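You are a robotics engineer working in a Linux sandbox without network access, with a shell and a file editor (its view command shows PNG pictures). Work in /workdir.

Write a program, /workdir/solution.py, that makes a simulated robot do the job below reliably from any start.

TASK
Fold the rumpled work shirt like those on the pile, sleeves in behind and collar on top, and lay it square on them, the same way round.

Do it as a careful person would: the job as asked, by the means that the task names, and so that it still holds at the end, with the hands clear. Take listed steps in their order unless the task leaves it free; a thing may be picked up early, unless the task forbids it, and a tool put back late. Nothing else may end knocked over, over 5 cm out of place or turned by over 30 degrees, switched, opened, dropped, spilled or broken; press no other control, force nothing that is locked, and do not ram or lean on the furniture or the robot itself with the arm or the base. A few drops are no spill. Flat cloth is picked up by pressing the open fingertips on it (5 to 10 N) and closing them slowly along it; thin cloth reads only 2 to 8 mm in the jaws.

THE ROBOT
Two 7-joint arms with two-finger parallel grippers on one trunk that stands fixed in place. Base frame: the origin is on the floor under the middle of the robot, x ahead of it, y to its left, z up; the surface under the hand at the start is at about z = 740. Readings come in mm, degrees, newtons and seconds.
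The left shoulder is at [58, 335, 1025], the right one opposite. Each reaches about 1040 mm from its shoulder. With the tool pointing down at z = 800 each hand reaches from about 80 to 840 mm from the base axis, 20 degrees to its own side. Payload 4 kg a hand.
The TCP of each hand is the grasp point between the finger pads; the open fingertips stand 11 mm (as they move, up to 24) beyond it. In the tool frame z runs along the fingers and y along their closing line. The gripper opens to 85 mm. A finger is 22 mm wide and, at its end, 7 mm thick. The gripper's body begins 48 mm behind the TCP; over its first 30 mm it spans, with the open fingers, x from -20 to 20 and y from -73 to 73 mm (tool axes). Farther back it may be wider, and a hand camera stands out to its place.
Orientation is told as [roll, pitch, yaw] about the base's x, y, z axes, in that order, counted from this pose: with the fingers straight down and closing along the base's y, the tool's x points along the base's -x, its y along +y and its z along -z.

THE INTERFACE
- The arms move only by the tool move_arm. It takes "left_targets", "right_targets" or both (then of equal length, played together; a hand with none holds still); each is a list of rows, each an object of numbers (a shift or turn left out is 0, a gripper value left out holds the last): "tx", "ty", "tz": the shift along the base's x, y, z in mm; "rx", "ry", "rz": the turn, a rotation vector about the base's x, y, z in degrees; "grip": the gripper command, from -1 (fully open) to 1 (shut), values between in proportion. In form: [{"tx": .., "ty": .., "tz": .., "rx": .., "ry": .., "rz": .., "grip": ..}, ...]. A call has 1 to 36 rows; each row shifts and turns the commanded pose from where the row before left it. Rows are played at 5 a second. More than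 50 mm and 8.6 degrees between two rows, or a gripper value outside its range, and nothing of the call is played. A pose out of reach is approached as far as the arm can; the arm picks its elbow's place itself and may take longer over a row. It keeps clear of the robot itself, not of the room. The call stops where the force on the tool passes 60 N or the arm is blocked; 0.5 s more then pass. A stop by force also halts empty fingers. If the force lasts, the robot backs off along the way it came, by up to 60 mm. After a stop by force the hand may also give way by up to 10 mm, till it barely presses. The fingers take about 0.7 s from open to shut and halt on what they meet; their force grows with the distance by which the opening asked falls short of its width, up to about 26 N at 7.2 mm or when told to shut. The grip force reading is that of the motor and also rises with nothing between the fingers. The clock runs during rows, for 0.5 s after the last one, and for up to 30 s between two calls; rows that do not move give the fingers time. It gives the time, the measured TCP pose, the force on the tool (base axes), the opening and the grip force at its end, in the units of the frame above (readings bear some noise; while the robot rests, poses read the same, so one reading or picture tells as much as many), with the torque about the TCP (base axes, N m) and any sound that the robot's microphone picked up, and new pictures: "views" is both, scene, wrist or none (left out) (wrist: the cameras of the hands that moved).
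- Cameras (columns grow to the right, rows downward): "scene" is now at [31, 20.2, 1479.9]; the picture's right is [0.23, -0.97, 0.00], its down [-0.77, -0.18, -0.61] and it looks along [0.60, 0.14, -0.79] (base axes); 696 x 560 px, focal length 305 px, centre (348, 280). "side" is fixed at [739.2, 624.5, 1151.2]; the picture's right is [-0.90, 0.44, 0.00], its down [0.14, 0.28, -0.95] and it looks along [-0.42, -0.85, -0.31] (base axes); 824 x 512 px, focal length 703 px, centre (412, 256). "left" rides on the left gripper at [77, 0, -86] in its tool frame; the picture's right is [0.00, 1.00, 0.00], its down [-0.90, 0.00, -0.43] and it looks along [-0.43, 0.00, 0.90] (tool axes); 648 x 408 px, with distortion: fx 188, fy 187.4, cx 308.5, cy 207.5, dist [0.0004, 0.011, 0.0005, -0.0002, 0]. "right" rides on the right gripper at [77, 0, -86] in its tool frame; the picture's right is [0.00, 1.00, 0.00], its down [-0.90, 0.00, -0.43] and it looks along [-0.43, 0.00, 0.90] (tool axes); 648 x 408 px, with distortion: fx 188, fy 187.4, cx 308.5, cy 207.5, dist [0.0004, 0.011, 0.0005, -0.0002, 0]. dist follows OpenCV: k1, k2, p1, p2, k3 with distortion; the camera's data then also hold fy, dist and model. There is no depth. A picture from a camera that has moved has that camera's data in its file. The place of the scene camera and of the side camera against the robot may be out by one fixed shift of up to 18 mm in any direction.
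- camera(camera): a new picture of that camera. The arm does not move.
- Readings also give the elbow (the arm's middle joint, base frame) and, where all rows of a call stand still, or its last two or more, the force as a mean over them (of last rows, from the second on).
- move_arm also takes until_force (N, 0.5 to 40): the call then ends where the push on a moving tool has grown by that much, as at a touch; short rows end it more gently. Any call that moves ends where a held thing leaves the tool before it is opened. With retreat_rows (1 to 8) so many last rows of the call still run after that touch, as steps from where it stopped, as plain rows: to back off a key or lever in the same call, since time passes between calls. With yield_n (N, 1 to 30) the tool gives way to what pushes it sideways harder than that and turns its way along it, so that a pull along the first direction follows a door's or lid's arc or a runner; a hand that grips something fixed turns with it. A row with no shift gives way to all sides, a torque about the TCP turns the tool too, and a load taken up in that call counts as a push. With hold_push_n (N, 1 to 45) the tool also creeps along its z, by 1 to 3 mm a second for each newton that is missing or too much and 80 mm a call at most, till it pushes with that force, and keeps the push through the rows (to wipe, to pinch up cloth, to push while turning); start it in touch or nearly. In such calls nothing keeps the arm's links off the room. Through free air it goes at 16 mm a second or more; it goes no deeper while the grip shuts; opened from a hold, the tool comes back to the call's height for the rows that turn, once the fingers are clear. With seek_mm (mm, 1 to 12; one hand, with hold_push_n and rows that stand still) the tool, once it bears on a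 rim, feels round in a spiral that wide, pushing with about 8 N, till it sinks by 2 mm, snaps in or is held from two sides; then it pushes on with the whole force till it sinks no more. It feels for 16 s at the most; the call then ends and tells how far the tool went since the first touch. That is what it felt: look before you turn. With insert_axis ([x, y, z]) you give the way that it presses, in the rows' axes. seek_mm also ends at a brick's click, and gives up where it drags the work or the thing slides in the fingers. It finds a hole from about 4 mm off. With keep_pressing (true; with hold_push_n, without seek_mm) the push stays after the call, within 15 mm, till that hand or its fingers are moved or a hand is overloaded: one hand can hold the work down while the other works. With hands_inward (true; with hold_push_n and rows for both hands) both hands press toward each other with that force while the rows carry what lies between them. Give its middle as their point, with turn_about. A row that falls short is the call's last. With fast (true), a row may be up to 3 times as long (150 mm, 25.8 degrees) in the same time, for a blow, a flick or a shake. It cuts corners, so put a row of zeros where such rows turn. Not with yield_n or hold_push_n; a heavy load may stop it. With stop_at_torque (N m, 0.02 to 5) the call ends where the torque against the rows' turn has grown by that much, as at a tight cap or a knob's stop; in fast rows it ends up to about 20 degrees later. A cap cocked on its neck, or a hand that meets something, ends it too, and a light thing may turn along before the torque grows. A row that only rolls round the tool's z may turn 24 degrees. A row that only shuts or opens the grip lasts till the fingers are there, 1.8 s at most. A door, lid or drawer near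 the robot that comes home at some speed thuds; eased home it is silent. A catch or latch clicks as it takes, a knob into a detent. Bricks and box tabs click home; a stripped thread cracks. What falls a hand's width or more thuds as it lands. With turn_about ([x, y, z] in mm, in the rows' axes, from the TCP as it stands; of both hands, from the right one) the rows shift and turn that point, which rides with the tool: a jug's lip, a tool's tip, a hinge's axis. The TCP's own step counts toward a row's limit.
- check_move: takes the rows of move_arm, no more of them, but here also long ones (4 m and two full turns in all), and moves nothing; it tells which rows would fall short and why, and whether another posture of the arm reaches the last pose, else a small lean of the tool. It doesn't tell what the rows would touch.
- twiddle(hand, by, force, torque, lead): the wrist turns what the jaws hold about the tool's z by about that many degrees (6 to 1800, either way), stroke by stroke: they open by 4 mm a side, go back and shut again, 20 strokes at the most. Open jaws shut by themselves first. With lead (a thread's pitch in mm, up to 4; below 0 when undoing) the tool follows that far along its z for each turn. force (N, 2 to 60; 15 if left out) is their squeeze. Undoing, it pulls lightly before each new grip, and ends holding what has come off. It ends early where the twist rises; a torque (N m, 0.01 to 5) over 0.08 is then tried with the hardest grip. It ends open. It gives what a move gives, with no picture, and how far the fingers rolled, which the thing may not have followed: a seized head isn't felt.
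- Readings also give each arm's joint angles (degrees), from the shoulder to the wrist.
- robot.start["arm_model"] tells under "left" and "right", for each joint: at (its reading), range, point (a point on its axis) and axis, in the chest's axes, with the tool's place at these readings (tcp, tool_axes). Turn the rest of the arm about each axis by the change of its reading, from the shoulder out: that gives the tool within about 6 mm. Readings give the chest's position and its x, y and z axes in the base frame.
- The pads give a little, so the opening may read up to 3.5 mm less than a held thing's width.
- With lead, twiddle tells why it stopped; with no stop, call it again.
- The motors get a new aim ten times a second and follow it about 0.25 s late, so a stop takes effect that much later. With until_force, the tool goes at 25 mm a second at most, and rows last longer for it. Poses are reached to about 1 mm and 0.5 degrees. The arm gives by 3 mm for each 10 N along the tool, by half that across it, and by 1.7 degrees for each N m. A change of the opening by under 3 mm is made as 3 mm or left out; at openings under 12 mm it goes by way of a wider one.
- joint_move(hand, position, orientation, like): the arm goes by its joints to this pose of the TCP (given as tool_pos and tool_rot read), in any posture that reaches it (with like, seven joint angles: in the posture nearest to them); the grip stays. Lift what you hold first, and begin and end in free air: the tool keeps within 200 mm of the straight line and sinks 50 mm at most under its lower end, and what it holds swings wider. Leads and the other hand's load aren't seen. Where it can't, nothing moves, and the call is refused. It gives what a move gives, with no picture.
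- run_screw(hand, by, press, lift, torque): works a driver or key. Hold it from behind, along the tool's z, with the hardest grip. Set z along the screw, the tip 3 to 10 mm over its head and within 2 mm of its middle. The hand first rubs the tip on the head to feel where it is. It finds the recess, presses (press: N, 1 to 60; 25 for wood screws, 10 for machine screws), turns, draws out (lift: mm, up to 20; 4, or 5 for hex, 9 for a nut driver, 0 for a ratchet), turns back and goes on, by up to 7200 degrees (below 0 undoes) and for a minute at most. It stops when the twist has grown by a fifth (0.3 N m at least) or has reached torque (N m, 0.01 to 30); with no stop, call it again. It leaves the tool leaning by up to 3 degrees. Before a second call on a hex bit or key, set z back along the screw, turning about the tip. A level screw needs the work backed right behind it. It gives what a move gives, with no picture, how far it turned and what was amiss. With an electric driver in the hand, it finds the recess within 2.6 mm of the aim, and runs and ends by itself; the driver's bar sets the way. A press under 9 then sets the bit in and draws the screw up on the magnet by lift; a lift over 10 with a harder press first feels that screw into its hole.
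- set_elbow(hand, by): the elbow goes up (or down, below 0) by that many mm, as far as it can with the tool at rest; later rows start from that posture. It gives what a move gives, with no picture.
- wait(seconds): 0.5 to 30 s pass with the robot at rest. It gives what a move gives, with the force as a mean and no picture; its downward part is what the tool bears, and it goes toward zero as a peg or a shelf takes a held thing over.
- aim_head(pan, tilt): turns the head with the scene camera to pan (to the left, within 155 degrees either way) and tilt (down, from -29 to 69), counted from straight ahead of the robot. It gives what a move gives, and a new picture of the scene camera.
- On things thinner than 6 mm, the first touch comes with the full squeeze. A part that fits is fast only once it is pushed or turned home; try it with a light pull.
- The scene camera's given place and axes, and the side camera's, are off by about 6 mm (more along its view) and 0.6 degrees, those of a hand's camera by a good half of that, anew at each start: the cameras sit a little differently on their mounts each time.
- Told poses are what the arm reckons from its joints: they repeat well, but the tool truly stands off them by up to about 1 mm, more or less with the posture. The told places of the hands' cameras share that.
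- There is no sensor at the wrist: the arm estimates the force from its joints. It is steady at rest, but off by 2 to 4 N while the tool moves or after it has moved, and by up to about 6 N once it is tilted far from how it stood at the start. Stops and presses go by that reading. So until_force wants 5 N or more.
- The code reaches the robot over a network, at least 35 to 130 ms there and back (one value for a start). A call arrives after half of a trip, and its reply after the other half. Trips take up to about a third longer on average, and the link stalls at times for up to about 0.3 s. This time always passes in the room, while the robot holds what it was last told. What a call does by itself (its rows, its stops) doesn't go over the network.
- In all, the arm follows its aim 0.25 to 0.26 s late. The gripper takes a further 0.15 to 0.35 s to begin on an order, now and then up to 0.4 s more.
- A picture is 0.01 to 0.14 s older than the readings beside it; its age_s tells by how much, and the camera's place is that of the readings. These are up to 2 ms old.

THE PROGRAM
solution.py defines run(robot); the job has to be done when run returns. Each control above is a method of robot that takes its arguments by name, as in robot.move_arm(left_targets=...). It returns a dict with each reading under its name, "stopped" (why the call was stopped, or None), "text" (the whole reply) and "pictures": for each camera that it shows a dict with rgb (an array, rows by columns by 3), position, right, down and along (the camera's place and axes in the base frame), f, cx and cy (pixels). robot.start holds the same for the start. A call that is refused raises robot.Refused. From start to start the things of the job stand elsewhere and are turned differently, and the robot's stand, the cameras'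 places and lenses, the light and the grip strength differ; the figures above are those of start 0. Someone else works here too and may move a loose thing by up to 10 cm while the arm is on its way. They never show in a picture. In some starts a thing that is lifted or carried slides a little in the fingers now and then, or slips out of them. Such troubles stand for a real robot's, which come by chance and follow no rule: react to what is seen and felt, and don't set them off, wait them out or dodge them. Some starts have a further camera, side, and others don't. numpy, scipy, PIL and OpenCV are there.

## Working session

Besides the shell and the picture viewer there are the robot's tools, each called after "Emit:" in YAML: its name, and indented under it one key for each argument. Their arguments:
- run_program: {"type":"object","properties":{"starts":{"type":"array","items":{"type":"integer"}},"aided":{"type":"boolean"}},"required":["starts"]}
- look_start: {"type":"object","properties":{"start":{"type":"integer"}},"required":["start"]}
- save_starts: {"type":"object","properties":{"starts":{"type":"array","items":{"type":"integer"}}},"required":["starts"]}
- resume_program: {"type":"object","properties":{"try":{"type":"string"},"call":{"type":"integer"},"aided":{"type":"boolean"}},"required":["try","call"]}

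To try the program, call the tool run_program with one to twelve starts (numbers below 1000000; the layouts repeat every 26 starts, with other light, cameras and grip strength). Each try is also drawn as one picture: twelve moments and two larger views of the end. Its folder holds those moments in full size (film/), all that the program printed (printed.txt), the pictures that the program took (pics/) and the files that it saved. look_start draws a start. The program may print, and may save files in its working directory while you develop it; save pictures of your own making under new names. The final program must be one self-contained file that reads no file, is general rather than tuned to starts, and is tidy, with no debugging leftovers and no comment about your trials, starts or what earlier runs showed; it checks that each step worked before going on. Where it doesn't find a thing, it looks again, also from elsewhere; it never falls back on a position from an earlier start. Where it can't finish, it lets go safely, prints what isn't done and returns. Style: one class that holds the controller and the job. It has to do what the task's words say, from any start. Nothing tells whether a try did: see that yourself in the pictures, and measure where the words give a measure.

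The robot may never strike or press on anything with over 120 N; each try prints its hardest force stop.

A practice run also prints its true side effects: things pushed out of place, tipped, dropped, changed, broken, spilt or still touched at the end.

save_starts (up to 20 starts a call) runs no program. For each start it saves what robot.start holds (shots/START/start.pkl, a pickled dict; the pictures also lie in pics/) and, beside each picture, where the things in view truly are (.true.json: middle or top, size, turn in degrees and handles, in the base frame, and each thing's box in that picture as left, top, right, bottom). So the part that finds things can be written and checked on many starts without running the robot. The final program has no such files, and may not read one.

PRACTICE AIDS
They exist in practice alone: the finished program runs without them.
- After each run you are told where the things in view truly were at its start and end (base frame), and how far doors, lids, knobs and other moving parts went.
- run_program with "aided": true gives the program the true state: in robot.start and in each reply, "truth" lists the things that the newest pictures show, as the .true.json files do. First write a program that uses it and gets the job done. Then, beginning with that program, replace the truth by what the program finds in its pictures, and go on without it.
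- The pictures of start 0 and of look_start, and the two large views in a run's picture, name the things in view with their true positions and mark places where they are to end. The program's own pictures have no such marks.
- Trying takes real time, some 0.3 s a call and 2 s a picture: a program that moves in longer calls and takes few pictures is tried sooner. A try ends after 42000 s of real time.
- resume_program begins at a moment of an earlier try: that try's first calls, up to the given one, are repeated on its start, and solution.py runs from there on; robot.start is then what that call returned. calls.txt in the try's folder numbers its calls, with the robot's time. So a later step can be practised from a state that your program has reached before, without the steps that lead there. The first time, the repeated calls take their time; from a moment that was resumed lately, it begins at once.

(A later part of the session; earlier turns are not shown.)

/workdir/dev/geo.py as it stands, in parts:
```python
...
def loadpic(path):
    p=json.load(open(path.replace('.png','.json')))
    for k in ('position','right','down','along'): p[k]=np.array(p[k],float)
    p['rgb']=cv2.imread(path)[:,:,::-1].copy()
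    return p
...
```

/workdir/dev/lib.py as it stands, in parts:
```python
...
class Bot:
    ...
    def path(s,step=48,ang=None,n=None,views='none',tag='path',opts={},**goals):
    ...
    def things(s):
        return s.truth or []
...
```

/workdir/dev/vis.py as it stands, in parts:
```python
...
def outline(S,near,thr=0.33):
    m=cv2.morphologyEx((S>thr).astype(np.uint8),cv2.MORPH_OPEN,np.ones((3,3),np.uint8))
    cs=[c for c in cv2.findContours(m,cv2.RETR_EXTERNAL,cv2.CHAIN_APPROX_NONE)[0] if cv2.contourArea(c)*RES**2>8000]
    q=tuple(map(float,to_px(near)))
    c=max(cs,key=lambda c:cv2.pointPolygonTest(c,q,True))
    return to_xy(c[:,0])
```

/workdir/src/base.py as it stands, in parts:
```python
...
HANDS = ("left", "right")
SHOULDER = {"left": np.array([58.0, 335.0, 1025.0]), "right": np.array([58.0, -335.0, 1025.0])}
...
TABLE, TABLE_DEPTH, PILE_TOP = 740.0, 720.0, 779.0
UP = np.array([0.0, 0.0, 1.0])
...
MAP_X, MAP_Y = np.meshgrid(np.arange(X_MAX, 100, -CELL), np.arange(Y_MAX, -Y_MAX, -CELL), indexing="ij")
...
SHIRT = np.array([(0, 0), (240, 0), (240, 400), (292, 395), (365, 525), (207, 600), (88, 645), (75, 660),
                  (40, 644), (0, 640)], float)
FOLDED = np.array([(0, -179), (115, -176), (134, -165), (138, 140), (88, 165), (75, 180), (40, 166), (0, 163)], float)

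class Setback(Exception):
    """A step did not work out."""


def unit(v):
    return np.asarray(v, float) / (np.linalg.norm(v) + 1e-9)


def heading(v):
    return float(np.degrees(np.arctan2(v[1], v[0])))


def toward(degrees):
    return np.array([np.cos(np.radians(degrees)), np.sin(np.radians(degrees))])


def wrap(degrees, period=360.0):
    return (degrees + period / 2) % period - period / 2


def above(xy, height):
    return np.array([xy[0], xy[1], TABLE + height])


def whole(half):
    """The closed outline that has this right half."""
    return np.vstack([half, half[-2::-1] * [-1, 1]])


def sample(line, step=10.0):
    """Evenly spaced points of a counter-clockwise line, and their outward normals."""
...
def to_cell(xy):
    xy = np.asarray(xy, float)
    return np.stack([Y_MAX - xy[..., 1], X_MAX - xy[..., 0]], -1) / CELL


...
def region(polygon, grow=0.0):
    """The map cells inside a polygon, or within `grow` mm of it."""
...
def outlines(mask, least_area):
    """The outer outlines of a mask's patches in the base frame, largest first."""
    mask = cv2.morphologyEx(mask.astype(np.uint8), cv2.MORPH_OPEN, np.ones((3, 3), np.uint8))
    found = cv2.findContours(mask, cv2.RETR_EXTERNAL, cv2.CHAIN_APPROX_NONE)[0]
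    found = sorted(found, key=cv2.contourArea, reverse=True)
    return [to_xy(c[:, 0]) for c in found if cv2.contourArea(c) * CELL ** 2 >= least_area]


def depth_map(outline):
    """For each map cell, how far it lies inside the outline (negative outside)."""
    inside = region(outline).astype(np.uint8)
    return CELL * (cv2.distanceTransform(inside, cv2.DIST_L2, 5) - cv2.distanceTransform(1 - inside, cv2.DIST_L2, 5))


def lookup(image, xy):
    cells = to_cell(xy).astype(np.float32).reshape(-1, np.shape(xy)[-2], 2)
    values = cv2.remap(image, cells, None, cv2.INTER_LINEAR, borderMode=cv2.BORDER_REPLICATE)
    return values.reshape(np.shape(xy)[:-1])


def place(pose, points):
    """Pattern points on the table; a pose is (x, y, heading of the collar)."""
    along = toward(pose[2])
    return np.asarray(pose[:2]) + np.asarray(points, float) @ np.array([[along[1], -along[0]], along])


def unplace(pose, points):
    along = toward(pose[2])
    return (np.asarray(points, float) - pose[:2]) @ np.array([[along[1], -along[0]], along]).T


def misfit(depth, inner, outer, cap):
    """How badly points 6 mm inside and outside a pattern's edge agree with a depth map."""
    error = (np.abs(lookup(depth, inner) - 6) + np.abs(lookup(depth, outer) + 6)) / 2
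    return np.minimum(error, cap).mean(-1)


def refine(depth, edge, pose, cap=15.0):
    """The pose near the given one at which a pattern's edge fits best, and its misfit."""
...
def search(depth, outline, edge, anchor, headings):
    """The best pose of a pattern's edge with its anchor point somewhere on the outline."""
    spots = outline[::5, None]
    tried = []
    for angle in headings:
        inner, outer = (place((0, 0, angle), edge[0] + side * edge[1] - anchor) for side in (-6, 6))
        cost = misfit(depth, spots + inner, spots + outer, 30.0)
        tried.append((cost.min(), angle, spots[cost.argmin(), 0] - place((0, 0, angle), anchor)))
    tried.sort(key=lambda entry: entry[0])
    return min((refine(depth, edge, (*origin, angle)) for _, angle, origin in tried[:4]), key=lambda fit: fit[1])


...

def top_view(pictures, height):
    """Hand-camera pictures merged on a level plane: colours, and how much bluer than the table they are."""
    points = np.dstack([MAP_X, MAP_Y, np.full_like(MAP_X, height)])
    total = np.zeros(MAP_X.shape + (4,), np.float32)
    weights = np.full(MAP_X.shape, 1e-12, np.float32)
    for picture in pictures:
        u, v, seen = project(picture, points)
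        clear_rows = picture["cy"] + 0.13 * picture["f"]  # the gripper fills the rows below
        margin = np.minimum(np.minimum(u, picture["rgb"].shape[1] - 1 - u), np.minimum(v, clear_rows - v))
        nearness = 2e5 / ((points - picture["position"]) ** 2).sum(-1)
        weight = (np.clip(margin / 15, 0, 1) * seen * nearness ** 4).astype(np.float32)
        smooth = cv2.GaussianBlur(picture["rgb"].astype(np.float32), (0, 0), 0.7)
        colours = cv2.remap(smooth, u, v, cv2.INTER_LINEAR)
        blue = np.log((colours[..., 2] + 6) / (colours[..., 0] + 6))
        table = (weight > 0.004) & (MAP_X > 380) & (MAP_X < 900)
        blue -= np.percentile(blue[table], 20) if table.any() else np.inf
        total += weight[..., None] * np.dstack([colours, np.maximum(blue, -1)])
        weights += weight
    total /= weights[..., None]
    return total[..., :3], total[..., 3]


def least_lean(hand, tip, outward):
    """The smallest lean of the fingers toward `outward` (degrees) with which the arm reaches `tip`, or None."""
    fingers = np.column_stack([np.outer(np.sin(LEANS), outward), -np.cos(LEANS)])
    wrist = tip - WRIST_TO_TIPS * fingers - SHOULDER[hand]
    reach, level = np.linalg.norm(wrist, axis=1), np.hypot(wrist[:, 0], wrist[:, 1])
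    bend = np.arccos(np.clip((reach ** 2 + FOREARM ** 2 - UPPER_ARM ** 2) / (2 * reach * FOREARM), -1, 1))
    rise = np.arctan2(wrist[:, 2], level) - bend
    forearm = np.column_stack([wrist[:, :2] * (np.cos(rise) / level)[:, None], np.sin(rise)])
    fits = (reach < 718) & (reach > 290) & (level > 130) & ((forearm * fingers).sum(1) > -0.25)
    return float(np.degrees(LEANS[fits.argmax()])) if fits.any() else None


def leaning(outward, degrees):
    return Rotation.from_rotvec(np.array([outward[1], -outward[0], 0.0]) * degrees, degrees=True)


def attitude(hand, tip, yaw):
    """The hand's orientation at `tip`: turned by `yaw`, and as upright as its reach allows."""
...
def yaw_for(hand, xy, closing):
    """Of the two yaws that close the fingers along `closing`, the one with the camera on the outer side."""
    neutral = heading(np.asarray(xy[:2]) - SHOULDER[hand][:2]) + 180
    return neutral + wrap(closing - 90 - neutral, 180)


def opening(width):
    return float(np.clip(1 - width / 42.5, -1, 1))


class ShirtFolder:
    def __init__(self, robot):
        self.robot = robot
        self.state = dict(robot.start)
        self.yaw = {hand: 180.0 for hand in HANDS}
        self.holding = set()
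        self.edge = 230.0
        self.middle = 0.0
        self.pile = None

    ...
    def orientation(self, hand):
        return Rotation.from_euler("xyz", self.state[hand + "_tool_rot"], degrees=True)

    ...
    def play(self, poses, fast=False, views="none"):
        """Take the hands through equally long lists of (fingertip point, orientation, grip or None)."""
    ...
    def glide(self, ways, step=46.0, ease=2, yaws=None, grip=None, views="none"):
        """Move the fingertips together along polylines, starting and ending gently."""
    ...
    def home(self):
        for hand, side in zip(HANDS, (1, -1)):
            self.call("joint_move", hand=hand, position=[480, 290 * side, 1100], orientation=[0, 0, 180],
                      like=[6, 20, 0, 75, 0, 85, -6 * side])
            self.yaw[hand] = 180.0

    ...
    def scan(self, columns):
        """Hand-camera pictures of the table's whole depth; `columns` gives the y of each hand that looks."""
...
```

View /workdir/view/a.png

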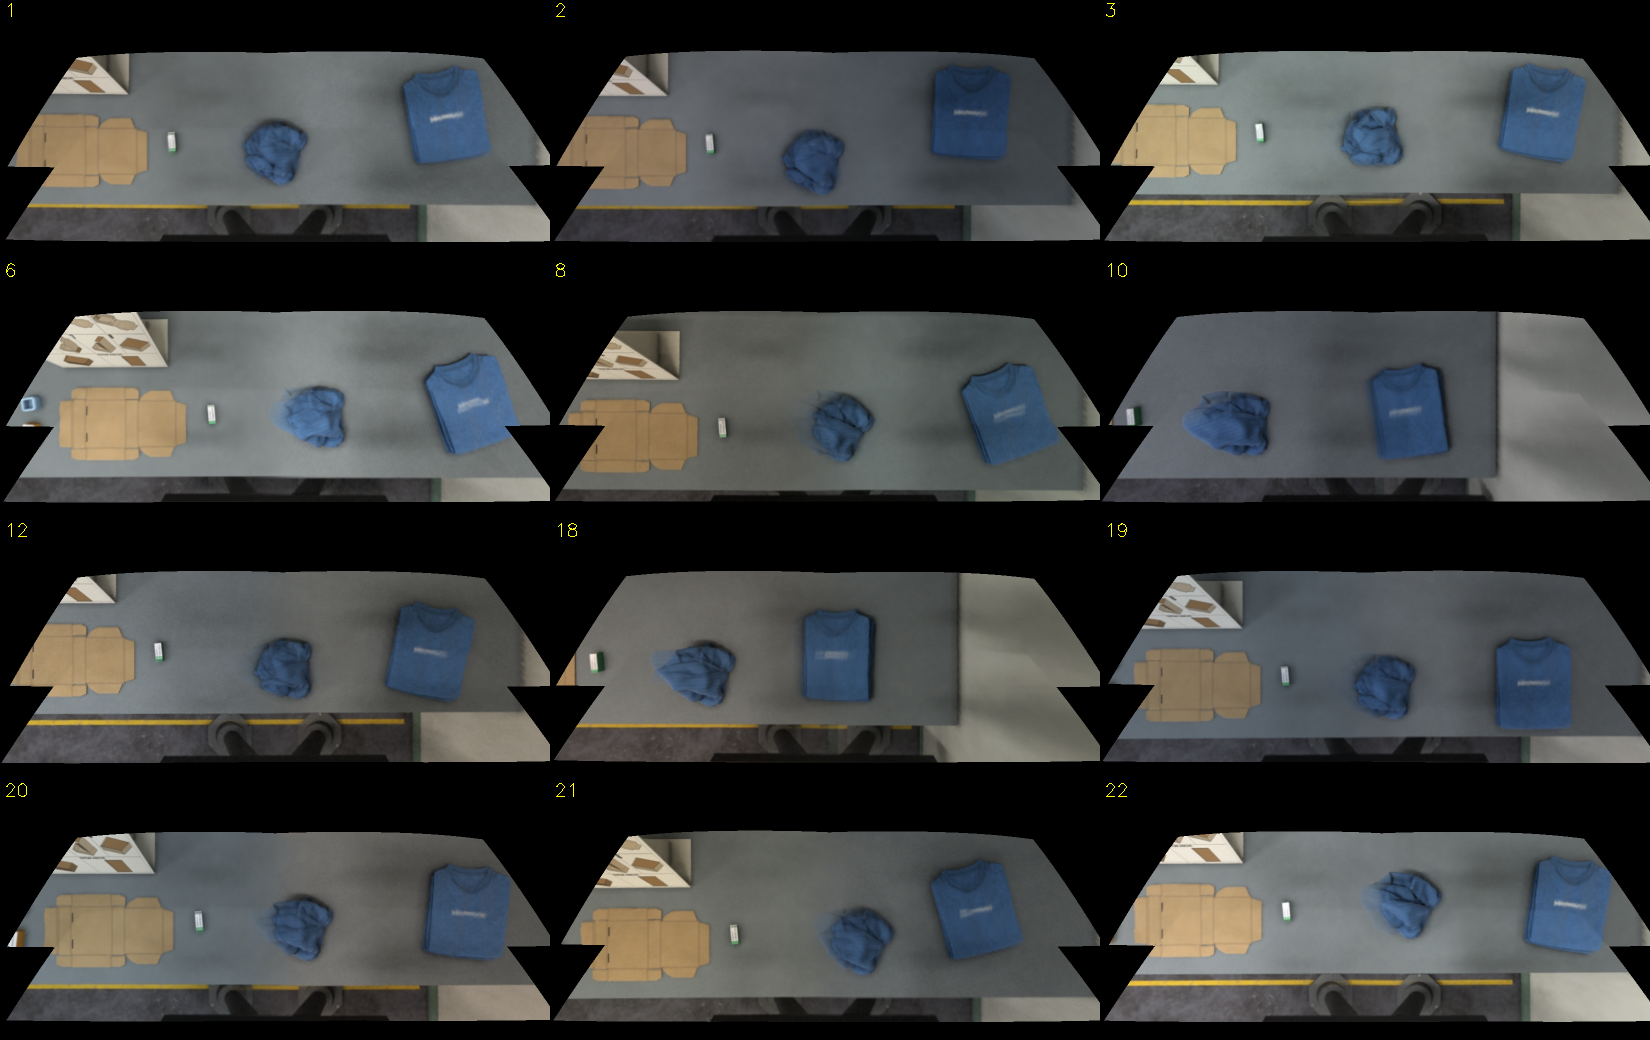

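```bash
cd /workdir && cat > /tmp/t1.py <<'E'
import sys,glob,json; sys.path[:0]=['/workdir/src','/workdir/dev']
from base import *; from geo import loadpic
def near_edge(C,B):
    cols=np.abs(MAP_Y[0])<350; rows=(MAP_X[:,0]<430)&(MAP_X[:,0]>170)
    band=C[rows][:,cols]; cloth=(B[rows][:,cols]>0.2)[:20].any(0)
    change=np.abs(band/(np.median(band[:20],axis=0)+1)-1).max(-1)
    prof=np.median(change[:,~cloth],axis=1)
    return float(MAP_X[rows,0][np.argmax(prof>0.22)]),prof
for s in [1,2,3,6,8,10,12,18,19,20,21,22]:
    P=[loadpic(f) for f in sorted(glob.glob(f'/workdir/runs/011_start{s}/pics/*.png')) if '000_' not in f]
    C,B=top_view(P,TABLE+4); e,prof=near_edge(C,B)
    C2,B2=top_view(P,772); os_=outlines(B2>0.33,15000)
    fits=[]
    for o in os_:
        d=depth_map(o); pose,c=min((refine(d,sample(whole(FOLDED)),(*o.mean(0),a),30) for a in (-20,0,20)),key=lambda f:f[1]); fits.append((c,pose))
    fits.sort(key=lambda f:f[0]); pile=fits[0][1]
    grey=C.mean(-1); local=cv2.medianBlur(np.clip(grey,0,255).astype(np.uint8),91)+1.0
    odd=((grey>1.3*local)|(B<-0.35))&(MAP_X>e+30)&(MAP_X<e+600)&(grey>5)
    for o in outlines(B>0.25,15000): odd&=~region(o,25)
    ob=[(int(o[:,1].min()),int(o[:,0].mean())) for o in outlines(odd,500)]
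    yr=place(pile,whole(FOLDED))[:,1].max(); yl=min([y for y,x in ob if y>yr]+[1000])
    print(s,'edge',e,'pile',pile.round(),[round(f[0],1) for f in fits],'obst',sorted(ob)[:4],'free',int(yl-yr),int(yr),yl)
E
python3 /tmp/t1.py
```

```text
1 edge 322.0 pile [ 676. -653.    8.] [6.0, 18.8] obst [(-1098, 516), (-874, 904), (580, 641), (586, 889)] free 1076 -496 580
2 edge 320.0 pile [ 689. -562.   -4.] [4.6, 18.2] obst [(-1098, 560), (-874, 892), (-764, 912), (616, 591)] free 1033 -417 616
3 edge 362.0 pile [ 688. -643.  -11.] [4.7, 20.5] obst [(-1098, 556), (-868, 908), (450, 615), (558, 573)] free 930 -480 450
6 edge 270.0 pile [ 572. -747.   16.] [6.6, 20.5, 22.1] obst [(-1098, 501), (436, 788), (516, 806), (526, 737)] free 1011 -575 436
8 edge 220.0 pile [ 534. -698.   17.] [6.6, 13.6] obst [(-1098, 523), (-1090, 272), (584, 777), (596, 710)] free 1108 -524 584
10 edge 270.0 pile [ 540. -139.    7.] [7.8, 18.2] obst [(-1098, 505), (954, 318), (964, 534)] free 938 15 954
12 edge 366.0 pile [ 616. -595.  -12.] [5.3, 21.2] obst [(-1098, 560), (-880, 888), (454, 617), (564, 569)] free 882 -428 454
18 edge 322.0 pile [599. -58.  -2.] [8.1, 22.0] obst [(-1098, 493), (-874, 888), (-618, 899), (744, 897)] free 662 81 744
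19 edge 274.0 pile [ 494. -612.    1.] [3.4, 21.0] obst [(-1098, 506), (532, 836), (538, 801), (636, 731)] free 1003 -471 532
20 edge 318.0 pile [ 612. -725.   -8.] [9.4, 19.0] obst [(-1098, 500), (-886, 874), (506, 859), (658, 848)] free 1074 -568 506
21 edge 268.0 pile [ 624. -582.   14.] [4.1, 18.8, 21.6] obst [(-1098, 502), (540, 835), (544, 784), (668, 806)] free 953 -413 540
22 edge 366.0 pile [ 640. -737.  -10.] [6.3, 16.8, 18.3] obst [(-1098, 506), (-880, 899), (976, 511)] free 1551 -575 976
```

```bash
cd /workdir && python3 - <<'E'
s=open('src/base.py').read()
s=s.replace('''class ShirtFolder:
    def __init__(self, robot):''','''class View:
    """The shirt as seen from above."""

    def __init__(self, colours, blue, outline):
        self.colours, self.blue, self.outline = colours, blue, outline
        self.depth = depth_map(outline)

    def nearest(self, xy):
        return self.outline[np.linalg.norm(self.outline - xy, axis=1).argmin()]

    def farthest(self, direction):
        return self.outline[(self.outline @ direction).argmax()]

    def normal(self, xy):
        """The way out of the cloth at a point of the outline."""
        ring = np.array([toward(angle) for angle in range(0, 360, 10)])
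        return -unit((np.clip(lookup(self.depth, xy + 35 * ring), -4, 4)[:, None] * ring).sum(0))

    def rim(self, xy, give=35.0, inset=13.0):
        """Where and how to pinch the rim nearest to a point: (place, closing heading, its leeway)."""
        point = self.nearest(xy)
        normal = self.normal(point)
        return point - inset * normal, heading(normal), give

    def lettering(self):
        """The places of the white print on the chest."""
        inside = self.depth > 10
        if not inside.any():
            return np.zeros((0, 2))
        red = self.colours[..., 0]
        white = inside & (red > 1.55 * np.median(red[inside])) & (self.blue < 0.6 * np.median(self.blue[inside]))
        return np.column_stack([MAP_X[white], MAP_Y[white]])

    def face_up(self, pose):
        return (np.linalg.norm(self.lettering() - place(pose, (0, 470)), axis=1) < 130).sum() > 40

    def side(self, sign):
        """Pose and misfit of the shirt's side seam, sleeve and shoulder: +1 right of the collar, -1 left of it."""
        points, normals = sample(np.vstack([(240, 30), SHIRT[2:8]]))
        return search(self.depth, self.outline, (points * [sign, 1], normals * [sign, 1]),
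                      np.array([240.0 * sign, 300.0]), range(0, 360, 6))

    def frame(self, guess, half_width):
        """Pose on the line from the hem's middle to the collar, hem corners, neck, and the collar's misfit."""
        points, normals = sample(whole(SHIRT), 6.0)
        top = (points[:, 1] > 500) & (np.abs(points[:, 0]) < min(half_width, 200))
        collar, cost = min((refine(self.depth, (points[top], normals[top]), np.append(place(guess, shift), guess[2]))
                            for shift in ((0, 0), (-25, 0), (25, 0), (0, -25))), key=lambda fit: fit[1])
        corners = {sign: self.farthest(place((0, 0, guess[2]), (sign, -1.3))) for sign in (1, -1)}
        hem, neck = (corners[1] + corners[-1]) / 2, place(collar, SHIRT[-1])
        return np.append(hem, heading(neck - hem)), corners, np.append(neck, collar[2]), cost

    def edges(self, pose, along):
        """The outline's left and right end, across the shirt, at this distance from the hem."""
        points = unplace(pose, self.outline)
        across = points[np.abs(points[:, 1] - along) < 6, 0]
        return np.array([across.min(), across.max()]) if len(across) else np.zeros(2)

    def creases(self, pose, half_width, start, end):
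        """The share of a panel of the shirt that shows the dark lines of creases."""
        panel = region(place(pose, [(-half_width, start), (half_width, start), (half_width, end), (-half_width, end)]))
        shade = cv2.GaussianBlur(np.log(self.colours[..., 2] + 6), (0, 0), 1.5)
        dark = cv2.morphologyEx(shade, cv2.MORPH_BLACKHAT, np.ones((11, 11), np.uint8)) > 0.07
        return float(dark[panel & (self.depth > 12)].sum() / panel.sum())


class ShirtFolder:
    def __init__(self, robot):''')
open('src/base.py','w').write(s)
E
cat > /tmp/t2.py <<'E'
import sys,glob,json,re,time; sys.path[:0]=['/workdir/src','/workdir/dev']
from base import *; from geo import loadpic
ims=[]
for run in ['007_start%d'%s for s in (0,7,13,15,17,9)]+['008_start7']:
    fs=[f for f in sorted(glob.glob(f'/workdir/runs/{run}/pics/*.png')) if '000_' not in f and 'scene' not in f and 'side' not in f]
    if '007' in run: fs=fs[1:]
    else: fs=fs[-24:-16]
    for k in (0,4):
        t=time.time(); C,B=top_view([loadpic(f) for f in fs[k:k+4]],744); t1=time.time()
        o=min(outlines(B>0.33,30000),key=lambda o:abs(o[:,1].mean())); v=View(C,B,o)
        im=C[...,::-1].astype(np.uint8).copy(); txt=''
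        for sg,col in ((1,(0,255,255)),(-1,(0,0,255))):
            pose,c=v.side(sg); txt+=f' {sg}:{c:.1f} h{pose[2]:.0f} up{int(v.face_up(pose))}'
            cv2.polylines(im,[to_cell(place(pose,SHIRT[1:8]*[sg,1])).astype(np.int32)],False,col,1)
        t2=time.time()
        pts,nr=sample(whole(SHIRT)); m=(np.abs(pts[:,0])<=241)
        pose,c=search(v.depth,o,(pts[m],nr[m]),np.zeros(2),range(0,360,6))
        fr,co,neck,cc=v.frame(pose,200)
        print(run,k,txt,f'| full {c:.1f} collar {cc:.1f} len {np.linalg.norm(neck[:2]-fr[:2]):.0f} skew {wrap(neck[2]-fr[2]):.0f} {wrap(heading(co[-1]-co[1])-90-fr[2]):.0f}',[v.edges(fr,a).round().tolist() for a in (40,200,340)],f'crease {v.creases(fr,140,30,600):.3f}',len(v.lettering()),f'{t1-t:.1f} {t2-t1:.1f}')
        cv2.line(im,tuple(to_cell(fr[:2]).astype(int)),tuple(to_cell(neck[:2]).astype(int)),(0,255,0))
        ims.append(cv2.resize(im[20:480,300:800],None,fx=.7,fy=.7,interpolation=cv2.INTER_AREA))
ims.append(ims[0]*0)
cv2.imwrite('/workdir/view/a.png',np.vstack([np.hstack(ims[i:i+5]) for i in range(0,15,5)]))
E
python3 /tmp/t2.py
```

```text
007_start0 0  1:6.4 h270 up0 -1:4.7 h321 up0 | full 10.9 collar 15.0 len 603 skew -5 0 [[-464.0, 503.0], [-308.0, 539.0], [-265.0, 521.0]] crease 0.036 536 0.3 0.2
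007_start0 4  1:6.1 h199 up0 -1:7.2 h353 up0 | full 8.4 collar 8.7 len 523 skew 20 1 [[-236.0, 229.0], [-231.0, 229.0], [-230.0, 233.0]] crease 0.011 0 0.2 0.1
007_start7 0  1:9.1 h38 up1 -1:8.3 h175 up1 | full 11.2 collar 13.1 len 601 skew -6 -6 [[-172.0, 171.0], [-255.0, 212.0], [-260.0, 127.0]] crease 0.130 264 0.3 0.1
007_start7 4  1:5.6 h4 up1 -1:6.2 h157 up0 | full 7.2 collar 15.0 len 631 skew 0 -2 [[-235.0, 242.0], [-231.0, 239.0], [-239.0, 236.0]] crease 0.003 473 0.3 0.2
007_start13 0  1:5.6 h219 up1 -1:7.7 h266 up1 | full 11.0 collar 15.0 len 665 skew -11 -9 [[-153.0, 291.0], [-347.0, 196.0], [-262.0, 183.0]] crease 0.043 488 0.4 0.2
007_start13 4  1:2.5 h271 up0 -1:6.5 h66 up0 | full 5.9 collar 1.1 len 645 skew 0 -2 [[-216.0, 228.0], [-199.0, 243.0], [-198.0, 252.0]] crease 0.016 0 0.4 0.2
007_start15 0  1:6.6 h280 up0 -1:7.3 h58 up0 | full 7.5 collar 15.0 len 641 skew 1 0 [[-227.0, 238.0], [-237.0, 247.0], [-239.0, 245.0]] crease 0.031 0 0.3 0.2
007_start15 4  1:7.5 h193 up0 -1:6.7 h53 up0 | full 10.5 collar 15.0 len 670 skew -0 -7 [[-244.0, 274.0], [-244.0, 293.0], [-212.0, 253.0]] crease 0.075 0 0.3 0.2
007_start17 0  1:7.1 h269 up0 -1:5.4 h319 up0 | full 10.6 collar 15.0 len 654 skew 6 6 [[-279.0, 309.0], [-160.0, 340.0], [-141.0, 270.0]] crease 0.025 0 0.3 0.1
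007_start17 4  1:3.5 h254 up0 -1:6.2 h256 up0 | full 6.0 collar 1.9 len 634 skew 1 6 [[-236.0, 226.0], [-239.0, 236.0], [-235.0, 238.0]] crease 0.000 0 0.3 0.1
007_start9 0  1:7.9 h87 up0 -1:8.4 h89 up0 | full 10.6 collar 15.0 len 627 skew -6 -4 [[-312.0, 90.0], [0.0, 0.0], [0.0, 0.0]] crease 0.003 0 0.4 0.1
007_start9 4  1:6.7 h269 up0 -1:8.0 h270 up0 | full 9.4 collar 15.0 len 639 skew 2 2 [[-299.0, 268.0], [-261.0, 256.0], [-212.0, -164.0]] crease 0.012 0 0.3 0.1
008_start7 0  1:6.7 h207 up0 -1:6.5 h160 up0 | full 5.7 collar 15.0 len 640 skew -0 -0 [[-241.0, 241.0], [-242.0, 239.0], [-242.0, 241.0]] crease 0.011 0 0.3 0.2
008_start7 4  1:5.7 h2 up0 -1:6.8 h1 up0 | full 4.1 collar 3.3 len 664 skew -1 -1 [[-245.0, 237.0], [-242.0, 236.0], [-243.0, 233.0]] crease 0.004 0 0.3 0.2
```

View /workdir/view/a.png

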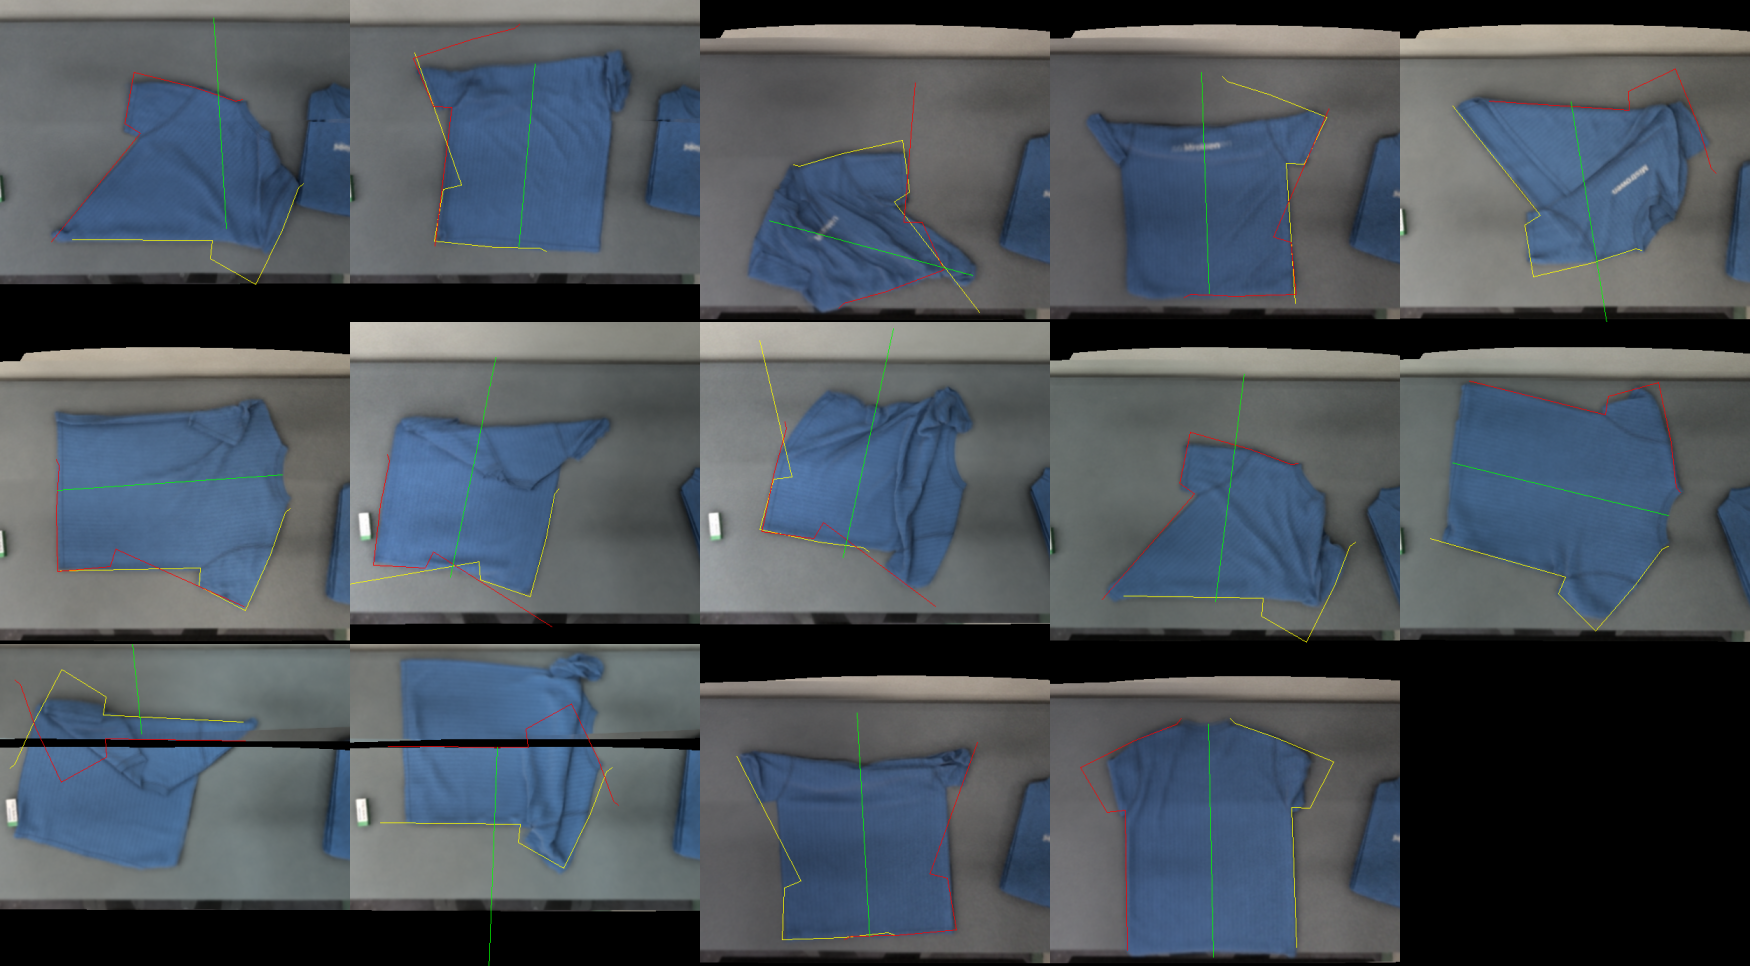

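```bash
cd /workdir && python3 - <<'E'
s=open('src/base.py').read()
s=s.replace("cost = misfit(depth, spots + inner, spots + outer, 30.0)","cost = misfit(depth, spots + inner, spots + outer, 80.0)")
s=s.replace("return min((refine(depth, edge, (*origin, angle)) for","return min((refine(depth, edge, (*origin, angle), 80.0) for")
s=s.replace("sample(np.vstack([(240, 30), SHIRT[2:8]]))","sample(np.vstack([(210, 0), SHIRT[1:]]))")
open('src/base.py','w').write(s)
E
python3 /tmp/t2.py | cut -c1-110
```

```text
007_start0 0  1:13.4 h291 up1 -1:5.5 h321 up0 | full 32.5 collar 12.7 len 789 skew 6 -29 [[44.0, 230.0], [-218
007_start0 4  1:12.0 h199 up0 -1:13.6 h156 up0 | full 25.3 collar 8.8 len 529 skew 22 5 [[-239.0, 228.0], [-24
007_start7 0  1:18.3 h46 up1 -1:23.6 h175 up1 | full 38.9 collar 13.1 len 600 skew -8 -5 [[-177.0, 170.0], [-2
007_start7 4  1:11.0 h205 up0 -1:11.2 h157 up0 | full 26.6 collar 15.0 len 631 skew 0 -2 [[-235.0, 242.0], [-2
007_start13 0  1:7.3 h219 up1 -1:20.7 h256 up1 | full 36.3 collar 8.7 len 683 skew -55 -8 [[-185.0, 235.0], [-
007_start13 4  1:3.0 h271 up0 -1:11.2 h67 up0 | full 10.2 collar 1.1 len 645 skew 0 -2 [[-216.0, 228.0], [-199
007_start15 0  1:12.0 h100 up0 -1:13.9 h143 up0 | full 27.0 collar 15.0 len 643 skew 1 -0 [[-227.0, 238.0], [-
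007_start15 4  1:13.5 h265 up0 -1:14.5 h53 up0 | full 36.1 collar 15.0 len 673 skew 3 -6 [[-248.0, 272.0], [-2
007_start17 0  1:23.1 h282 up0 -1:6.6 h318 up0 | full 38.0 collar 8.2 len 564 skew -51 7 [[-226.0, 171.0], [-1
007_start17 4  1:5.6 h254 up0 -1:6.9 h256 up0 | full 7.0 collar 1.9 len 634 skew 1 6 [[-236.0, 226.0], [-239.0
007_start9 0  1:25.3 h89 up0 -1:28.0 h84 up0 | full 49.6 collar 15.0 len 626 skew -6 -3 [[-312.0, 90.0], [0.0,
007_start9 4  1:13.2 h270 up0 -1:22.7 h60 up0 | full 38.1 collar 15.0 len 639 skew 2 2 [[-299.0, 268.0], [-260
008_start7 0  1:11.3 h207 up0 -1:12.4 h161 up0 | full 24.4 collar 15.0 len 639 skew -0 -1 [[-240.0, 241.0], [-
008_start7 4  1:10.7 h4 up0 -1:12.6 h-3 up0 | full 4.1 collar 3.3 len 664 skew -1 -1 [[-245.0, 237.0], [-242.0
```

```bash
cd /workdir && cat >> src/base.py <<'E'

    def find_workspace(self):
        """Find the table's edge, the pile, and the free stretch of table between it and the other things."""
        for columns in ({"left": 290, "right": -290}, {"left": 450, "right": -150}):
            pictures = self.scan(columns)
            blue = top_view(pictures, PILE_TOP - 7)[1]
            fits = [self.fit_pile(outline) for outline in outlines(blue > BLUE, 50000)]
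            if fits and min(cost for _, cost in fits) < 14:
                break
        else:
            raise Setback("the pile was not found")
        self.pile = min(fits, key=lambda fit: fit[1])[0]
        colours, blue = top_view(pictures, TABLE + 4)
        rows, columns = (MAP_X[:, 0] < 430) & (MAP_X[:, 0] > 170), np.abs(MAP_Y[0]) < 350
        band, bare = colours[rows][:, columns], (blue[rows][:20, columns] < 0.2).all(0)
        change = np.median(np.abs(band / (np.median(band[:20], axis=0) + 1) - 1).max(-1)[:, bare], axis=1)
        self.edge = float(MAP_X[rows, 0][np.argmax(change > 0.22)]) if change.max() > 0.22 else 200.0
        grey = colours.mean(-1)
        other = (grey > 1.3 * cv2.medianBlur(np.minimum(grey, 255).astype(np.uint8), 91)) | (blue < -0.35)
        other &= (MAP_X > self.edge + 30) & (MAP_X < self.edge + 450) & (cv2.erode(grey, np.ones((25, 25))) > 5)
        for outline in outlines(blue > 0.25, 15000):
            other &= ~region(outline, 25)
        self.locate_pile()
        right = place(self.pile, whole(FOLDED))[:, 1].max() + 8
        left = min([y for y in (o[:, 1].min() for o in outlines(other, 400)) if y > right + 300], default=right + 780)
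        self.room = left - right
        self.middle = float(np.clip(100, min(right + 380, (left + right) / 2), max(left - 380, (left + right) / 2)))
        self.axis = max(self.edge + 290, 545.0)

    @staticmethod
    def fit_pile(outline):
        depth = depth_map(outline)
        return min((refine(depth, sample(whole(FOLDED)), (*outline.mean(0), angle), 30.0) for angle in (-20, 0, 20)),
                   key=lambda fit: fit[1])

    def locate_pile(self, height=PILE_TOP - 6):
        """Measure the pile from straight above; returns that view of it."""
        for _ in range(3):
            y = self.pile[1]
            if self.tip("left")[1] < y + 400:
                self.glide({"left": [[480, y + 440, 1075]]}, step=120, ease=0)
            colours, blue = top_view(self.scan({"right": max(y, -640.0)}), height)
            patches = outlines((blue > BLUE) & region(place(self.pile, whole(FOLDED)), 130), 50000)
            if patches:
                pose, cost = self.fit_pile(patches[0])
                moved = np.linalg.norm(pose[:2] - self.pile[:2])
                self.pile = pose
                if moved < 80:
                    return View(colours, blue, patches[0])
        raise Setback("the pile was not found again")

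    def survey(self, height=4.0):
        colours, blue = top_view(self.scan({"left": self.middle + 210, "right": self.middle - 210}), TABLE + height)
        return self.shirt_in(colours, blue)

    def shirt_in(self, colours, blue):
        pile = np.vstack([place(self.pile, whole(FOLDED)) + shift for shift in ((0, 6), (30, -70), (-30, -70))])
        cloth = (blue > BLUE) & ~region(cv2.convexHull(np.float32(pile))[:, 0], 12) & (MAP_X > self.edge - 90)
        patches = outlines(cloth, 8000)
        if not patches:
            raise Setback("the shirt was not found")
        return View(colours, blue, patches[0])

    # ---- handling cloth ----

    @staticmethod
    def pinch_pose(hand, xy, normal, give, floor, scoop=0.0):
        """Fingertip point, orientation, yaw and awkwardness of a pinch with both fingertips on the table."""
        options = []
        for closing in normal + np.linspace(-give, give, 9):
            outward = toward(closing + 90)
            outward = outward * np.sign(outward @ (xy - SHOULDER[hand][:2]) + 1e-6)
            lean = least_lean(hand, above(xy, floor), outward)
            if lean is not None and abs(lean) < 56:
                yaw = yaw_for(hand, xy, closing)
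                turn = leaning(outward, lean) * leaning(toward(closing), -scoop) * Rotation.from_euler("z", yaw, degrees=True)
                tip = above(xy, floor + 9 * abs(np.sin(np.radians(lean))))
                options.append((tip, turn, yaw, abs(lean) + 0.15 * abs(closing - normal)))
        return min(options, key=lambda option: option[3], default=(None, None, None, np.inf))

    def pinch(self, spots, width=44.0, floor=0.5, scoop=0.0, lift=30.0):
        """Press the open fingertips on the cloth at each hand's spot, shut them, lift, and check the hold."""
        hover, grasp = {}, {}
        for hand, spot in spots.items():
            tip, turn, yaw, _ = self.pinch_pose(hand, *spot, floor, scoop)
            if tip is None:
                raise Setback(f"the {hand} hand cannot reach the cloth")
            self.yaw[hand] = yaw
            hover[hand] = [(tip + (80 + 10 * floor) * turn.apply(UP), turn, opening(width))]
            grasp[hand] = [(tip + 14 * UP, turn, None), (tip + 5 * UP, turn, None), (tip, turn, None), (tip, turn, 1.0),
                           (tip + lift * UP, turn, None)]
        self.play(hover, fast=True)
        self.holding |= set(spots)
        self.play(grasp)
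        self.check_hold()

    def check_hold(self):
        for hand in self.holding:
            if self.state[hand + "_width"] < THINNEST_HOLD:
                raise Setback(f"the {hand} hand holds no cloth")

    def carry(self, ways, **options):
        self.glide(ways, **options)
        self.check_hold()

    def release(self, wipes, width=24.0):
        """Open the fingers a little and stroke outward by each hand's shift, which lays the pinched end flat."""
        poses = {}
        for hand, shift in wipes.items():
            tip, turn = self.tip(hand), self.orientation(hand)
            way = [tip + np.append(shift, 0) / 2, tip + np.append(shift, 0), tip + np.append(shift, 90)]
            poses[hand] = [(tip, turn, opening(width))] + [(p, attitude(hand, p, self.yaw[hand]), None) for p in way]
        self.holding -= set(wipes)
        self.play(poses)

    def lay(self, ends, drop, turn=0.0):
        """Hang the cloth from both hands, then let it down moving away from the robot till they are at `ends`."""
        far = np.mean([xy[0] for xy in ends.values()])
        travel = min(drop + 12, far - NEAREST_HANG)

        def way(*stations):
            return {hand: [above((far - travel + ahead, xy[1]) + ahead / travel * np.array([xy[0] - far, 0]), height)
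                           for ahead, height in stations] for hand, xy in ends.items()}

        yaws = {hand: yaw_for(hand, ends[hand], self.yaw[hand] + 90) for hand in HANDS}
        yaws = {hand: self.yaw[hand] + np.clip(yaws[hand] + turn - self.yaw[hand], -60, 60) for hand in HANDS}
        self.carry(way((0, drop + 40)), step=85, ease=3, yaws=yaws)
        self.carry(way((15, travel - 20), (0.8 * travel, 0.22 * travel), (travel, 8)), ease=1)
        self.release({"left": np.array([38.0, 15.0]), "right": np.array([38.0, -15.0])})

    # ---- spreading the shirt out ----

    def trail(self, spot, floor):
        """Hang the shirt from one spot and let it down in a line; its lowest corner ends up at the left."""
        hand = min(HANDS, key=lambda h: self.pinch_pose(h, *spot, floor)[3] + 20 * (h == "right"))
        other = HANDS[hand == "left"]
        x, y = self.edge + 240, min(self.middle + 280, 600.0 if hand == "left" else 330.0)
        if other == "right":
            self.glide({other: [[440, min(spot[0][1] - 330, self.middle - 520, -250), 1075]]}, step=120, ease=0)
        else:
            self.glide({other: [[440, y + 330, 1075]]}, step=120, ease=0)
        self.pinch({hand: spot}, width=50, floor=floor)
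        self.carry({hand: [above((x, y), 790)]}, step=90, ease=3)
        self.carry({hand: [above((x, y), 660), above((x, max(y - 560, self.middle - 280)), 70)]}, step=60, ease=1)
        self.release({hand: np.array([0.0, -10.0])}, width=70)

    def lay_by_diagonal(self, view):
        """Hang the shirt from the corner at its left end, take its lowest corner too, and lay it out between them."""
        x, y = self.edge + 220, self.middle - 170
        self.play({"right": [(np.array([x - 20, y - 260, 1030]), Rotation.from_euler("z", 180, degrees=True), -1.0)]}, fast=True)
        self.pinch({"left": view.rim(view.farthest([0, 1]), give=40)})
        self.carry({"left": [above((x, y), 860)]}, step=90, ease=3)
        self.carry({"left": [above((x, y + 10), 770), above((x, y + 380), 420)]}, step=60, ease=1)
        tail = self.shirt_in(*top_view([self.call("camera", camera="right")["pictures"]["right"]], TABLE + 4))
        self.pinch({"right": tail.rim(tail.farthest([0, -1]), give=40)})
        half, far = min(360.0, self.room / 2 - 30), min(self.edge + 530, 850.0)
        ends = {"left": np.array([far, self.middle + half]), "right": np.array([far, self.middle - half])}
        self.lay(ends, 530)
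        return list(ends.values())

    def lay_by_side(self, view, pose, sign):
        """Take one side by its shoulder and hem corner and lay the shirt along the table, collar to the left."""
        shoulder = np.array([235.0, 587.0] if sign < 0 else [290.0, 560.0])
        near = view.outline[np.linalg.norm(view.outline - place(pose, (240 * sign, 0)), axis=1) < 110]
        corner = near[(near @ place((0, 0, pose[2]), (0.6 * sign, -1))).argmax()] if len(near) else place(pose, (240 * sign, 0))
        spots = {"left": view.rim(place(pose, shoulder * [sign, 1]), give=30), "right": view.rim(corner, give=40)}
        self.pinch(spots)
        target = (self.axis, self.middle - 330, 90)
        ends = {"left": place(target, shoulder - (4, 22)), "right": place(target, (228, 18))}
        self.lay(ends, 365 + shoulder[0] / 2 + 110, turn=wrap(90 - heading(spots["left"][0] - spots["right"][0])) / 2)

    def flat_pose(self, view):
        """The shirt's pose if it lies smooth and face down with its collar to the left, else None."""
        points, normals = sample(whole(SHIRT))
        body = np.abs(points[:, 0]) < 241
        guess = search(view.depth, view.outline, (points[body], normals[body]), np.zeros(2), range(66, 120, 6))[0]
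        pose, corners, neck, cost = view.frame(guess, 200)
        widths = [np.ptp(view.edges(pose, along)) for along in (40, 200, 330)]
        self.note("flat?", pose=pose, collar=cost, length=np.linalg.norm(neck[:2] - pose[:2]), skew=wrap(neck[2] - pose[2]),
                  hem=wrap(heading(corners[-1] - corners[1]) - 90 - pose[2]), widths=widths, up=view.face_up(pose),
                  creases=view.creases(pose, FOLD, 30, 600))
        flat = (cost < 6 and 620 < np.linalg.norm(neck[:2] - pose[:2]) < 680 and abs(wrap(neck[2] - pose[2])) < 9
                and abs(wrap(heading(corners[-1] - corners[1]) - 90 - pose[2])) < 8 and min(widths) > 425
                and view.creases(pose, FOLD, 30, 600) < 0.03 and not view.face_up(pose))
        return pose if flat else None

    def spread(self):
        """Lay the shirt flat and face down, collar to the left; returns its view and pose."""
        ends = []
        for _ in range(8):
            view = self.survey()
            pose = self.flat_pose(view)
            if pose is not None:
                return view, pose
            sides = []
            for sign in (1, -1):
                pose, cost = view.side(sign)
                expected = any(np.linalg.norm(place(pose, (240 * sign, 0)) - end) < 130 for end in ends)
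                self.note("side", sign=sign, pose=pose, cost=cost, expected=expected, up=view.face_up(pose))
                if cost < (20 if expected else 9.5):
                    sides.append((cost - 6 * (view.face_up(pose) == (sign < 0)), sign, pose))
            _, sign, pose = min(sides, key=lambda side: side[0], default=(0, 0, None))
            if sign and abs(wrap(pose[2] - 90)) < 100:
                self.lay_by_side(view, pose, sign)
                ends = [np.array([self.axis + 240, self.middle - 330])]
                continue
            if sign:
                self.trail(view.rim(place(pose, (240 * sign, 0)), give=40), 0.5)
            else:
                middle = np.unravel_index(view.depth.argmax(), MAP_X.shape)
                self.trail((np.array([MAP_X[middle], MAP_Y[middle]]), 90.0, 90.0), 4.5)
            ends = self.lay_by_diagonal(self.survey())
        raise Setback("the shirt would not lie flat")

    # ---- folding ----

    def fold_over(self, spots, targets, rise, pull_in):
        """Swing the pinched edge over in an arc from `spots` to `targets`."""
        inward = unit(spots["left"] - spots["right"]) * pull_in / 2
        ways = {}
        for hand, nearer in zip(HANDS, (-inward, inward)):
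            middle, radius = (spots[hand] + targets[hand]) / 2 + nearer, (spots[hand] - targets[hand]) / 2
            ways[hand] = [above(middle + radius * np.cos(angle), rise + 0.8 * np.linalg.norm(radius) * np.sin(angle))
                          for angle in np.radians([25, 50, 75, 105, 130, 155, 180])]
        self.carry(ways, step=max(36.0, min(46.0, np.linalg.norm(radius) / 5)), ease=1)

    def fold_side(self, view, pose, sign):
        corner = view.farthest(place((0, 0, pose[2]), (sign, -1.3)))
        spots = {"left": view.rim(place(pose, (285 * sign, 565)), give=30), "right": view.rim(corner, give=40)}
        self.pinch(spots, lift=15)
        held = {hand: spot[0] for hand, spot in spots.items()}
        targets = {hand: place(pose, unplace(pose, xy) * [-1, 1] + [sign * (2 * FOLD + 4), 0]) for hand, xy in held.items()}
        self.fold_over(held, targets, 14, 16)
        self.release({hand: place((0, 0, pose[2]), (-30 * sign, 0)) for hand in HANDS})

    def fold_hem(self, view, pose, corners, length):
        along = toward(pose[2])
        across = np.array([along[1], -along[0]])
        spots = {sign: (corner + 16 * along - 24 * sign * across, pose[2] + 180 + 25 * sign, 40.0) for sign, corner in corners.items()}
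        far, near = min((HANDS, HANDS[::-1]), key=lambda hands: max(
            self.pinch_pose(hand, *spots[sign], 3.0)[3] for hand, sign in zip(hands, (1, -1))) + 8 * (hands[0] == "right"))
        self.pinch({far: spots[1], near: spots[-1]}, width=50, floor=2.0, scoop=4, lift=20)
        drag = max(0.0, place(pose, (0, 620))[1] - 430)
        held = {far: spots[1][0] - drag * along, near: spots[-1][0] - drag * along}
        if drag:
            self.carry({hand: [above(spots[sign][0] + 8 * along, 70), above(held[hand] + 8 * along, 70)]
                        for hand, sign in ((far, 1), (near, -1))}, ease=1)
        reach = 2 * (length + 20 - FOLDED_LENGTH) - 2 * 16
        self.fold_over(held, {hand: xy + reach * along for hand, xy in held.items()}, 22, 0)
        self.release({hand: 25 * along for hand in HANDS})
        return np.append(pose[:2] - drag * along, pose[2])

    def fold(self, view, pose):
        for sign in (1, -1):
            self.fold_side(view, pose, sign)
            view = self.survey(7)
            self.note("sides", edges=[view.edges(pose, a) for a in (40, 150, 300, 450, 570)], neck=unplace(pose, view.frame(pose, 120)[2][:2]))
        pose, corners, neck, cost = view.frame(pose, 120)
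        pose = self.fold_hem(view, pose, corners, np.linalg.norm(neck[:2] - pose[:2]))
        view = self.survey(12)
        self.note("package", edges=[view.edges(pose, a) for a in (330, 400, 500, 570)], ends=np.percentile(unplace(pose, view.outline)[:, 1], [2, 99.5]))
        return view, pose

    def note(self, what, **facts):
        pass
E
python3 - <<'E'
s=open('/workdir/src/base.py').read()
s=s.replace('''

class Setback''','''FOLD, FOLDED_LENGTH = 136.0, 360.0

BLUE = 0.33  # cloth is at least this much bluer than the table
THINNEST_HOLD = 1.1  # jaws that read less are empty
NEAREST_HANG = 240.0  # hanging cloth stays this far ahead of the robot's middle


class Setback''',1)
s=s.replace("(reach > 290)","(reach > 265)").replace("        self.middle = 0.0\n","        self.middle, self.axis, self.room = 0.0, 550.0, 760.0\n")
open('/workdir/src/base.py','w').write(s)
E
cat > src/devbot.py <<'E'
import sys,os,time,pickle; sys.path.insert(0,'/workdir/src')
from base import *
def rnd(v):
    try: return np.round(np.array(v,float),3 if np.abs(np.array(v,float)).max()<1 else 1).tolist()
    except Exception: return v
class Dev(ShirtFolder):
    def __init__(s,robot):
        super().__init__(robot); s.f=open('log.txt','a'); s.n=0; s.t0=time.time(); s.truth=robot.start.get('truth')
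    def log(s,*a): print(*a,file=s.f,flush=True)
    def note(s,what,**k): s.log('   >>',what,*[f'{a}={rnd(b)}' for a,b in k.items()])
    def call(s,control,**k):
        r=super().call(control,**k); s.n+=1; st=s.state
        f=lambda k:np.round(st[k]).astype(int).tolist()
        who=[x.f_code.co_name for x in (sys._getframe(i) for i in range(1,5))]; who=[w for w in who if w not in('play','glide','carry','call')][:2]
        rows=len(k.get('left_targets') or k.get('right_targets') or [])
        lean=lambda h:int(np.degrees(np.arccos(min(1,s.orientation(h).apply(UP)[2]))))
        s.log(f"#{s.n} [{st['t']:.1f}|{time.time()-s.t0:.0f}] {'<'.join(who)}({rows})",*[f"{h[0].upper()}{s.tip(h).round().astype(int).tolist()} w{st[h+'_width']} t{lean(h)} F{int(np.linalg.norm(st[h+'_wrist_force']))} j3,7:{int(st[h+'_joint angles'][2])},{int(st[h+'_joint angles'][6])}" for h in HANDS],r.get('stopped') or '',*[l[:200] for l in r.get('text','').split('\n') if 'reach' in l or 'sound' in l or 'CLOSE' in l])
        if who[0]=='pinch' and k.get('fast') is False: open('texts.txt','a').write(f"#{s.n}\n{r['text']}\n")
        if r.get('truth') and r.get('pictures') and s.n%1==0:
            s.truth=r['truth']
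        return r
    def dump(s,v):
        cv2.imwrite(f'map{s.n:03d}.png',np.clip(v.colours[...,::-1],0,255).astype(np.uint8))
        np.savez_compressed(f'view{s.n:03d}.npz',c=np.clip(v.colours,0,255).astype(np.uint8),b=v.blue.astype(np.float16),o=v.outline)
        pickle.dump({k:x for k,x in s.__dict__.items() if k in('edge','middle','axis','room','pile','yaw','pile_home')},open(f'state{s.n:03d}.pkl','wb'))
        for t in s.truth or []:
            if 'rumpled' in t['name']: s.log('     T',np.array(t['own_corners']).astype(int).tolist(),'neck',np.array(t['neck']).astype(int).tolist(),t['lies_open'],t['top_z'])
    def survey(s,*a):
        v=super().survey(*a); s.dump(v); return v
    def locate_pile(s,*a):
        v=super().locate_pile(*a); s.note('pile',pose=s.pile,true=[t['centre']+[t['yaw']+90] for t in s.truth or [] if 'folded' in t['name']]); return v
E
cat > solution.py <<'E'
import sys; sys.path.insert(0,'/workdir/src')
from devbot import *
def run(robot):
    b=Dev(robot); b.home(); b.find_workspace(); b.note('ws',edge=b.edge,middle=b.middle,axis=b.axis,room=b.room)
    try:
        b.fold(*b.spread())
    except Setback as e: b.log('SETBACK',e)
E
```

```text
(no output)
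```

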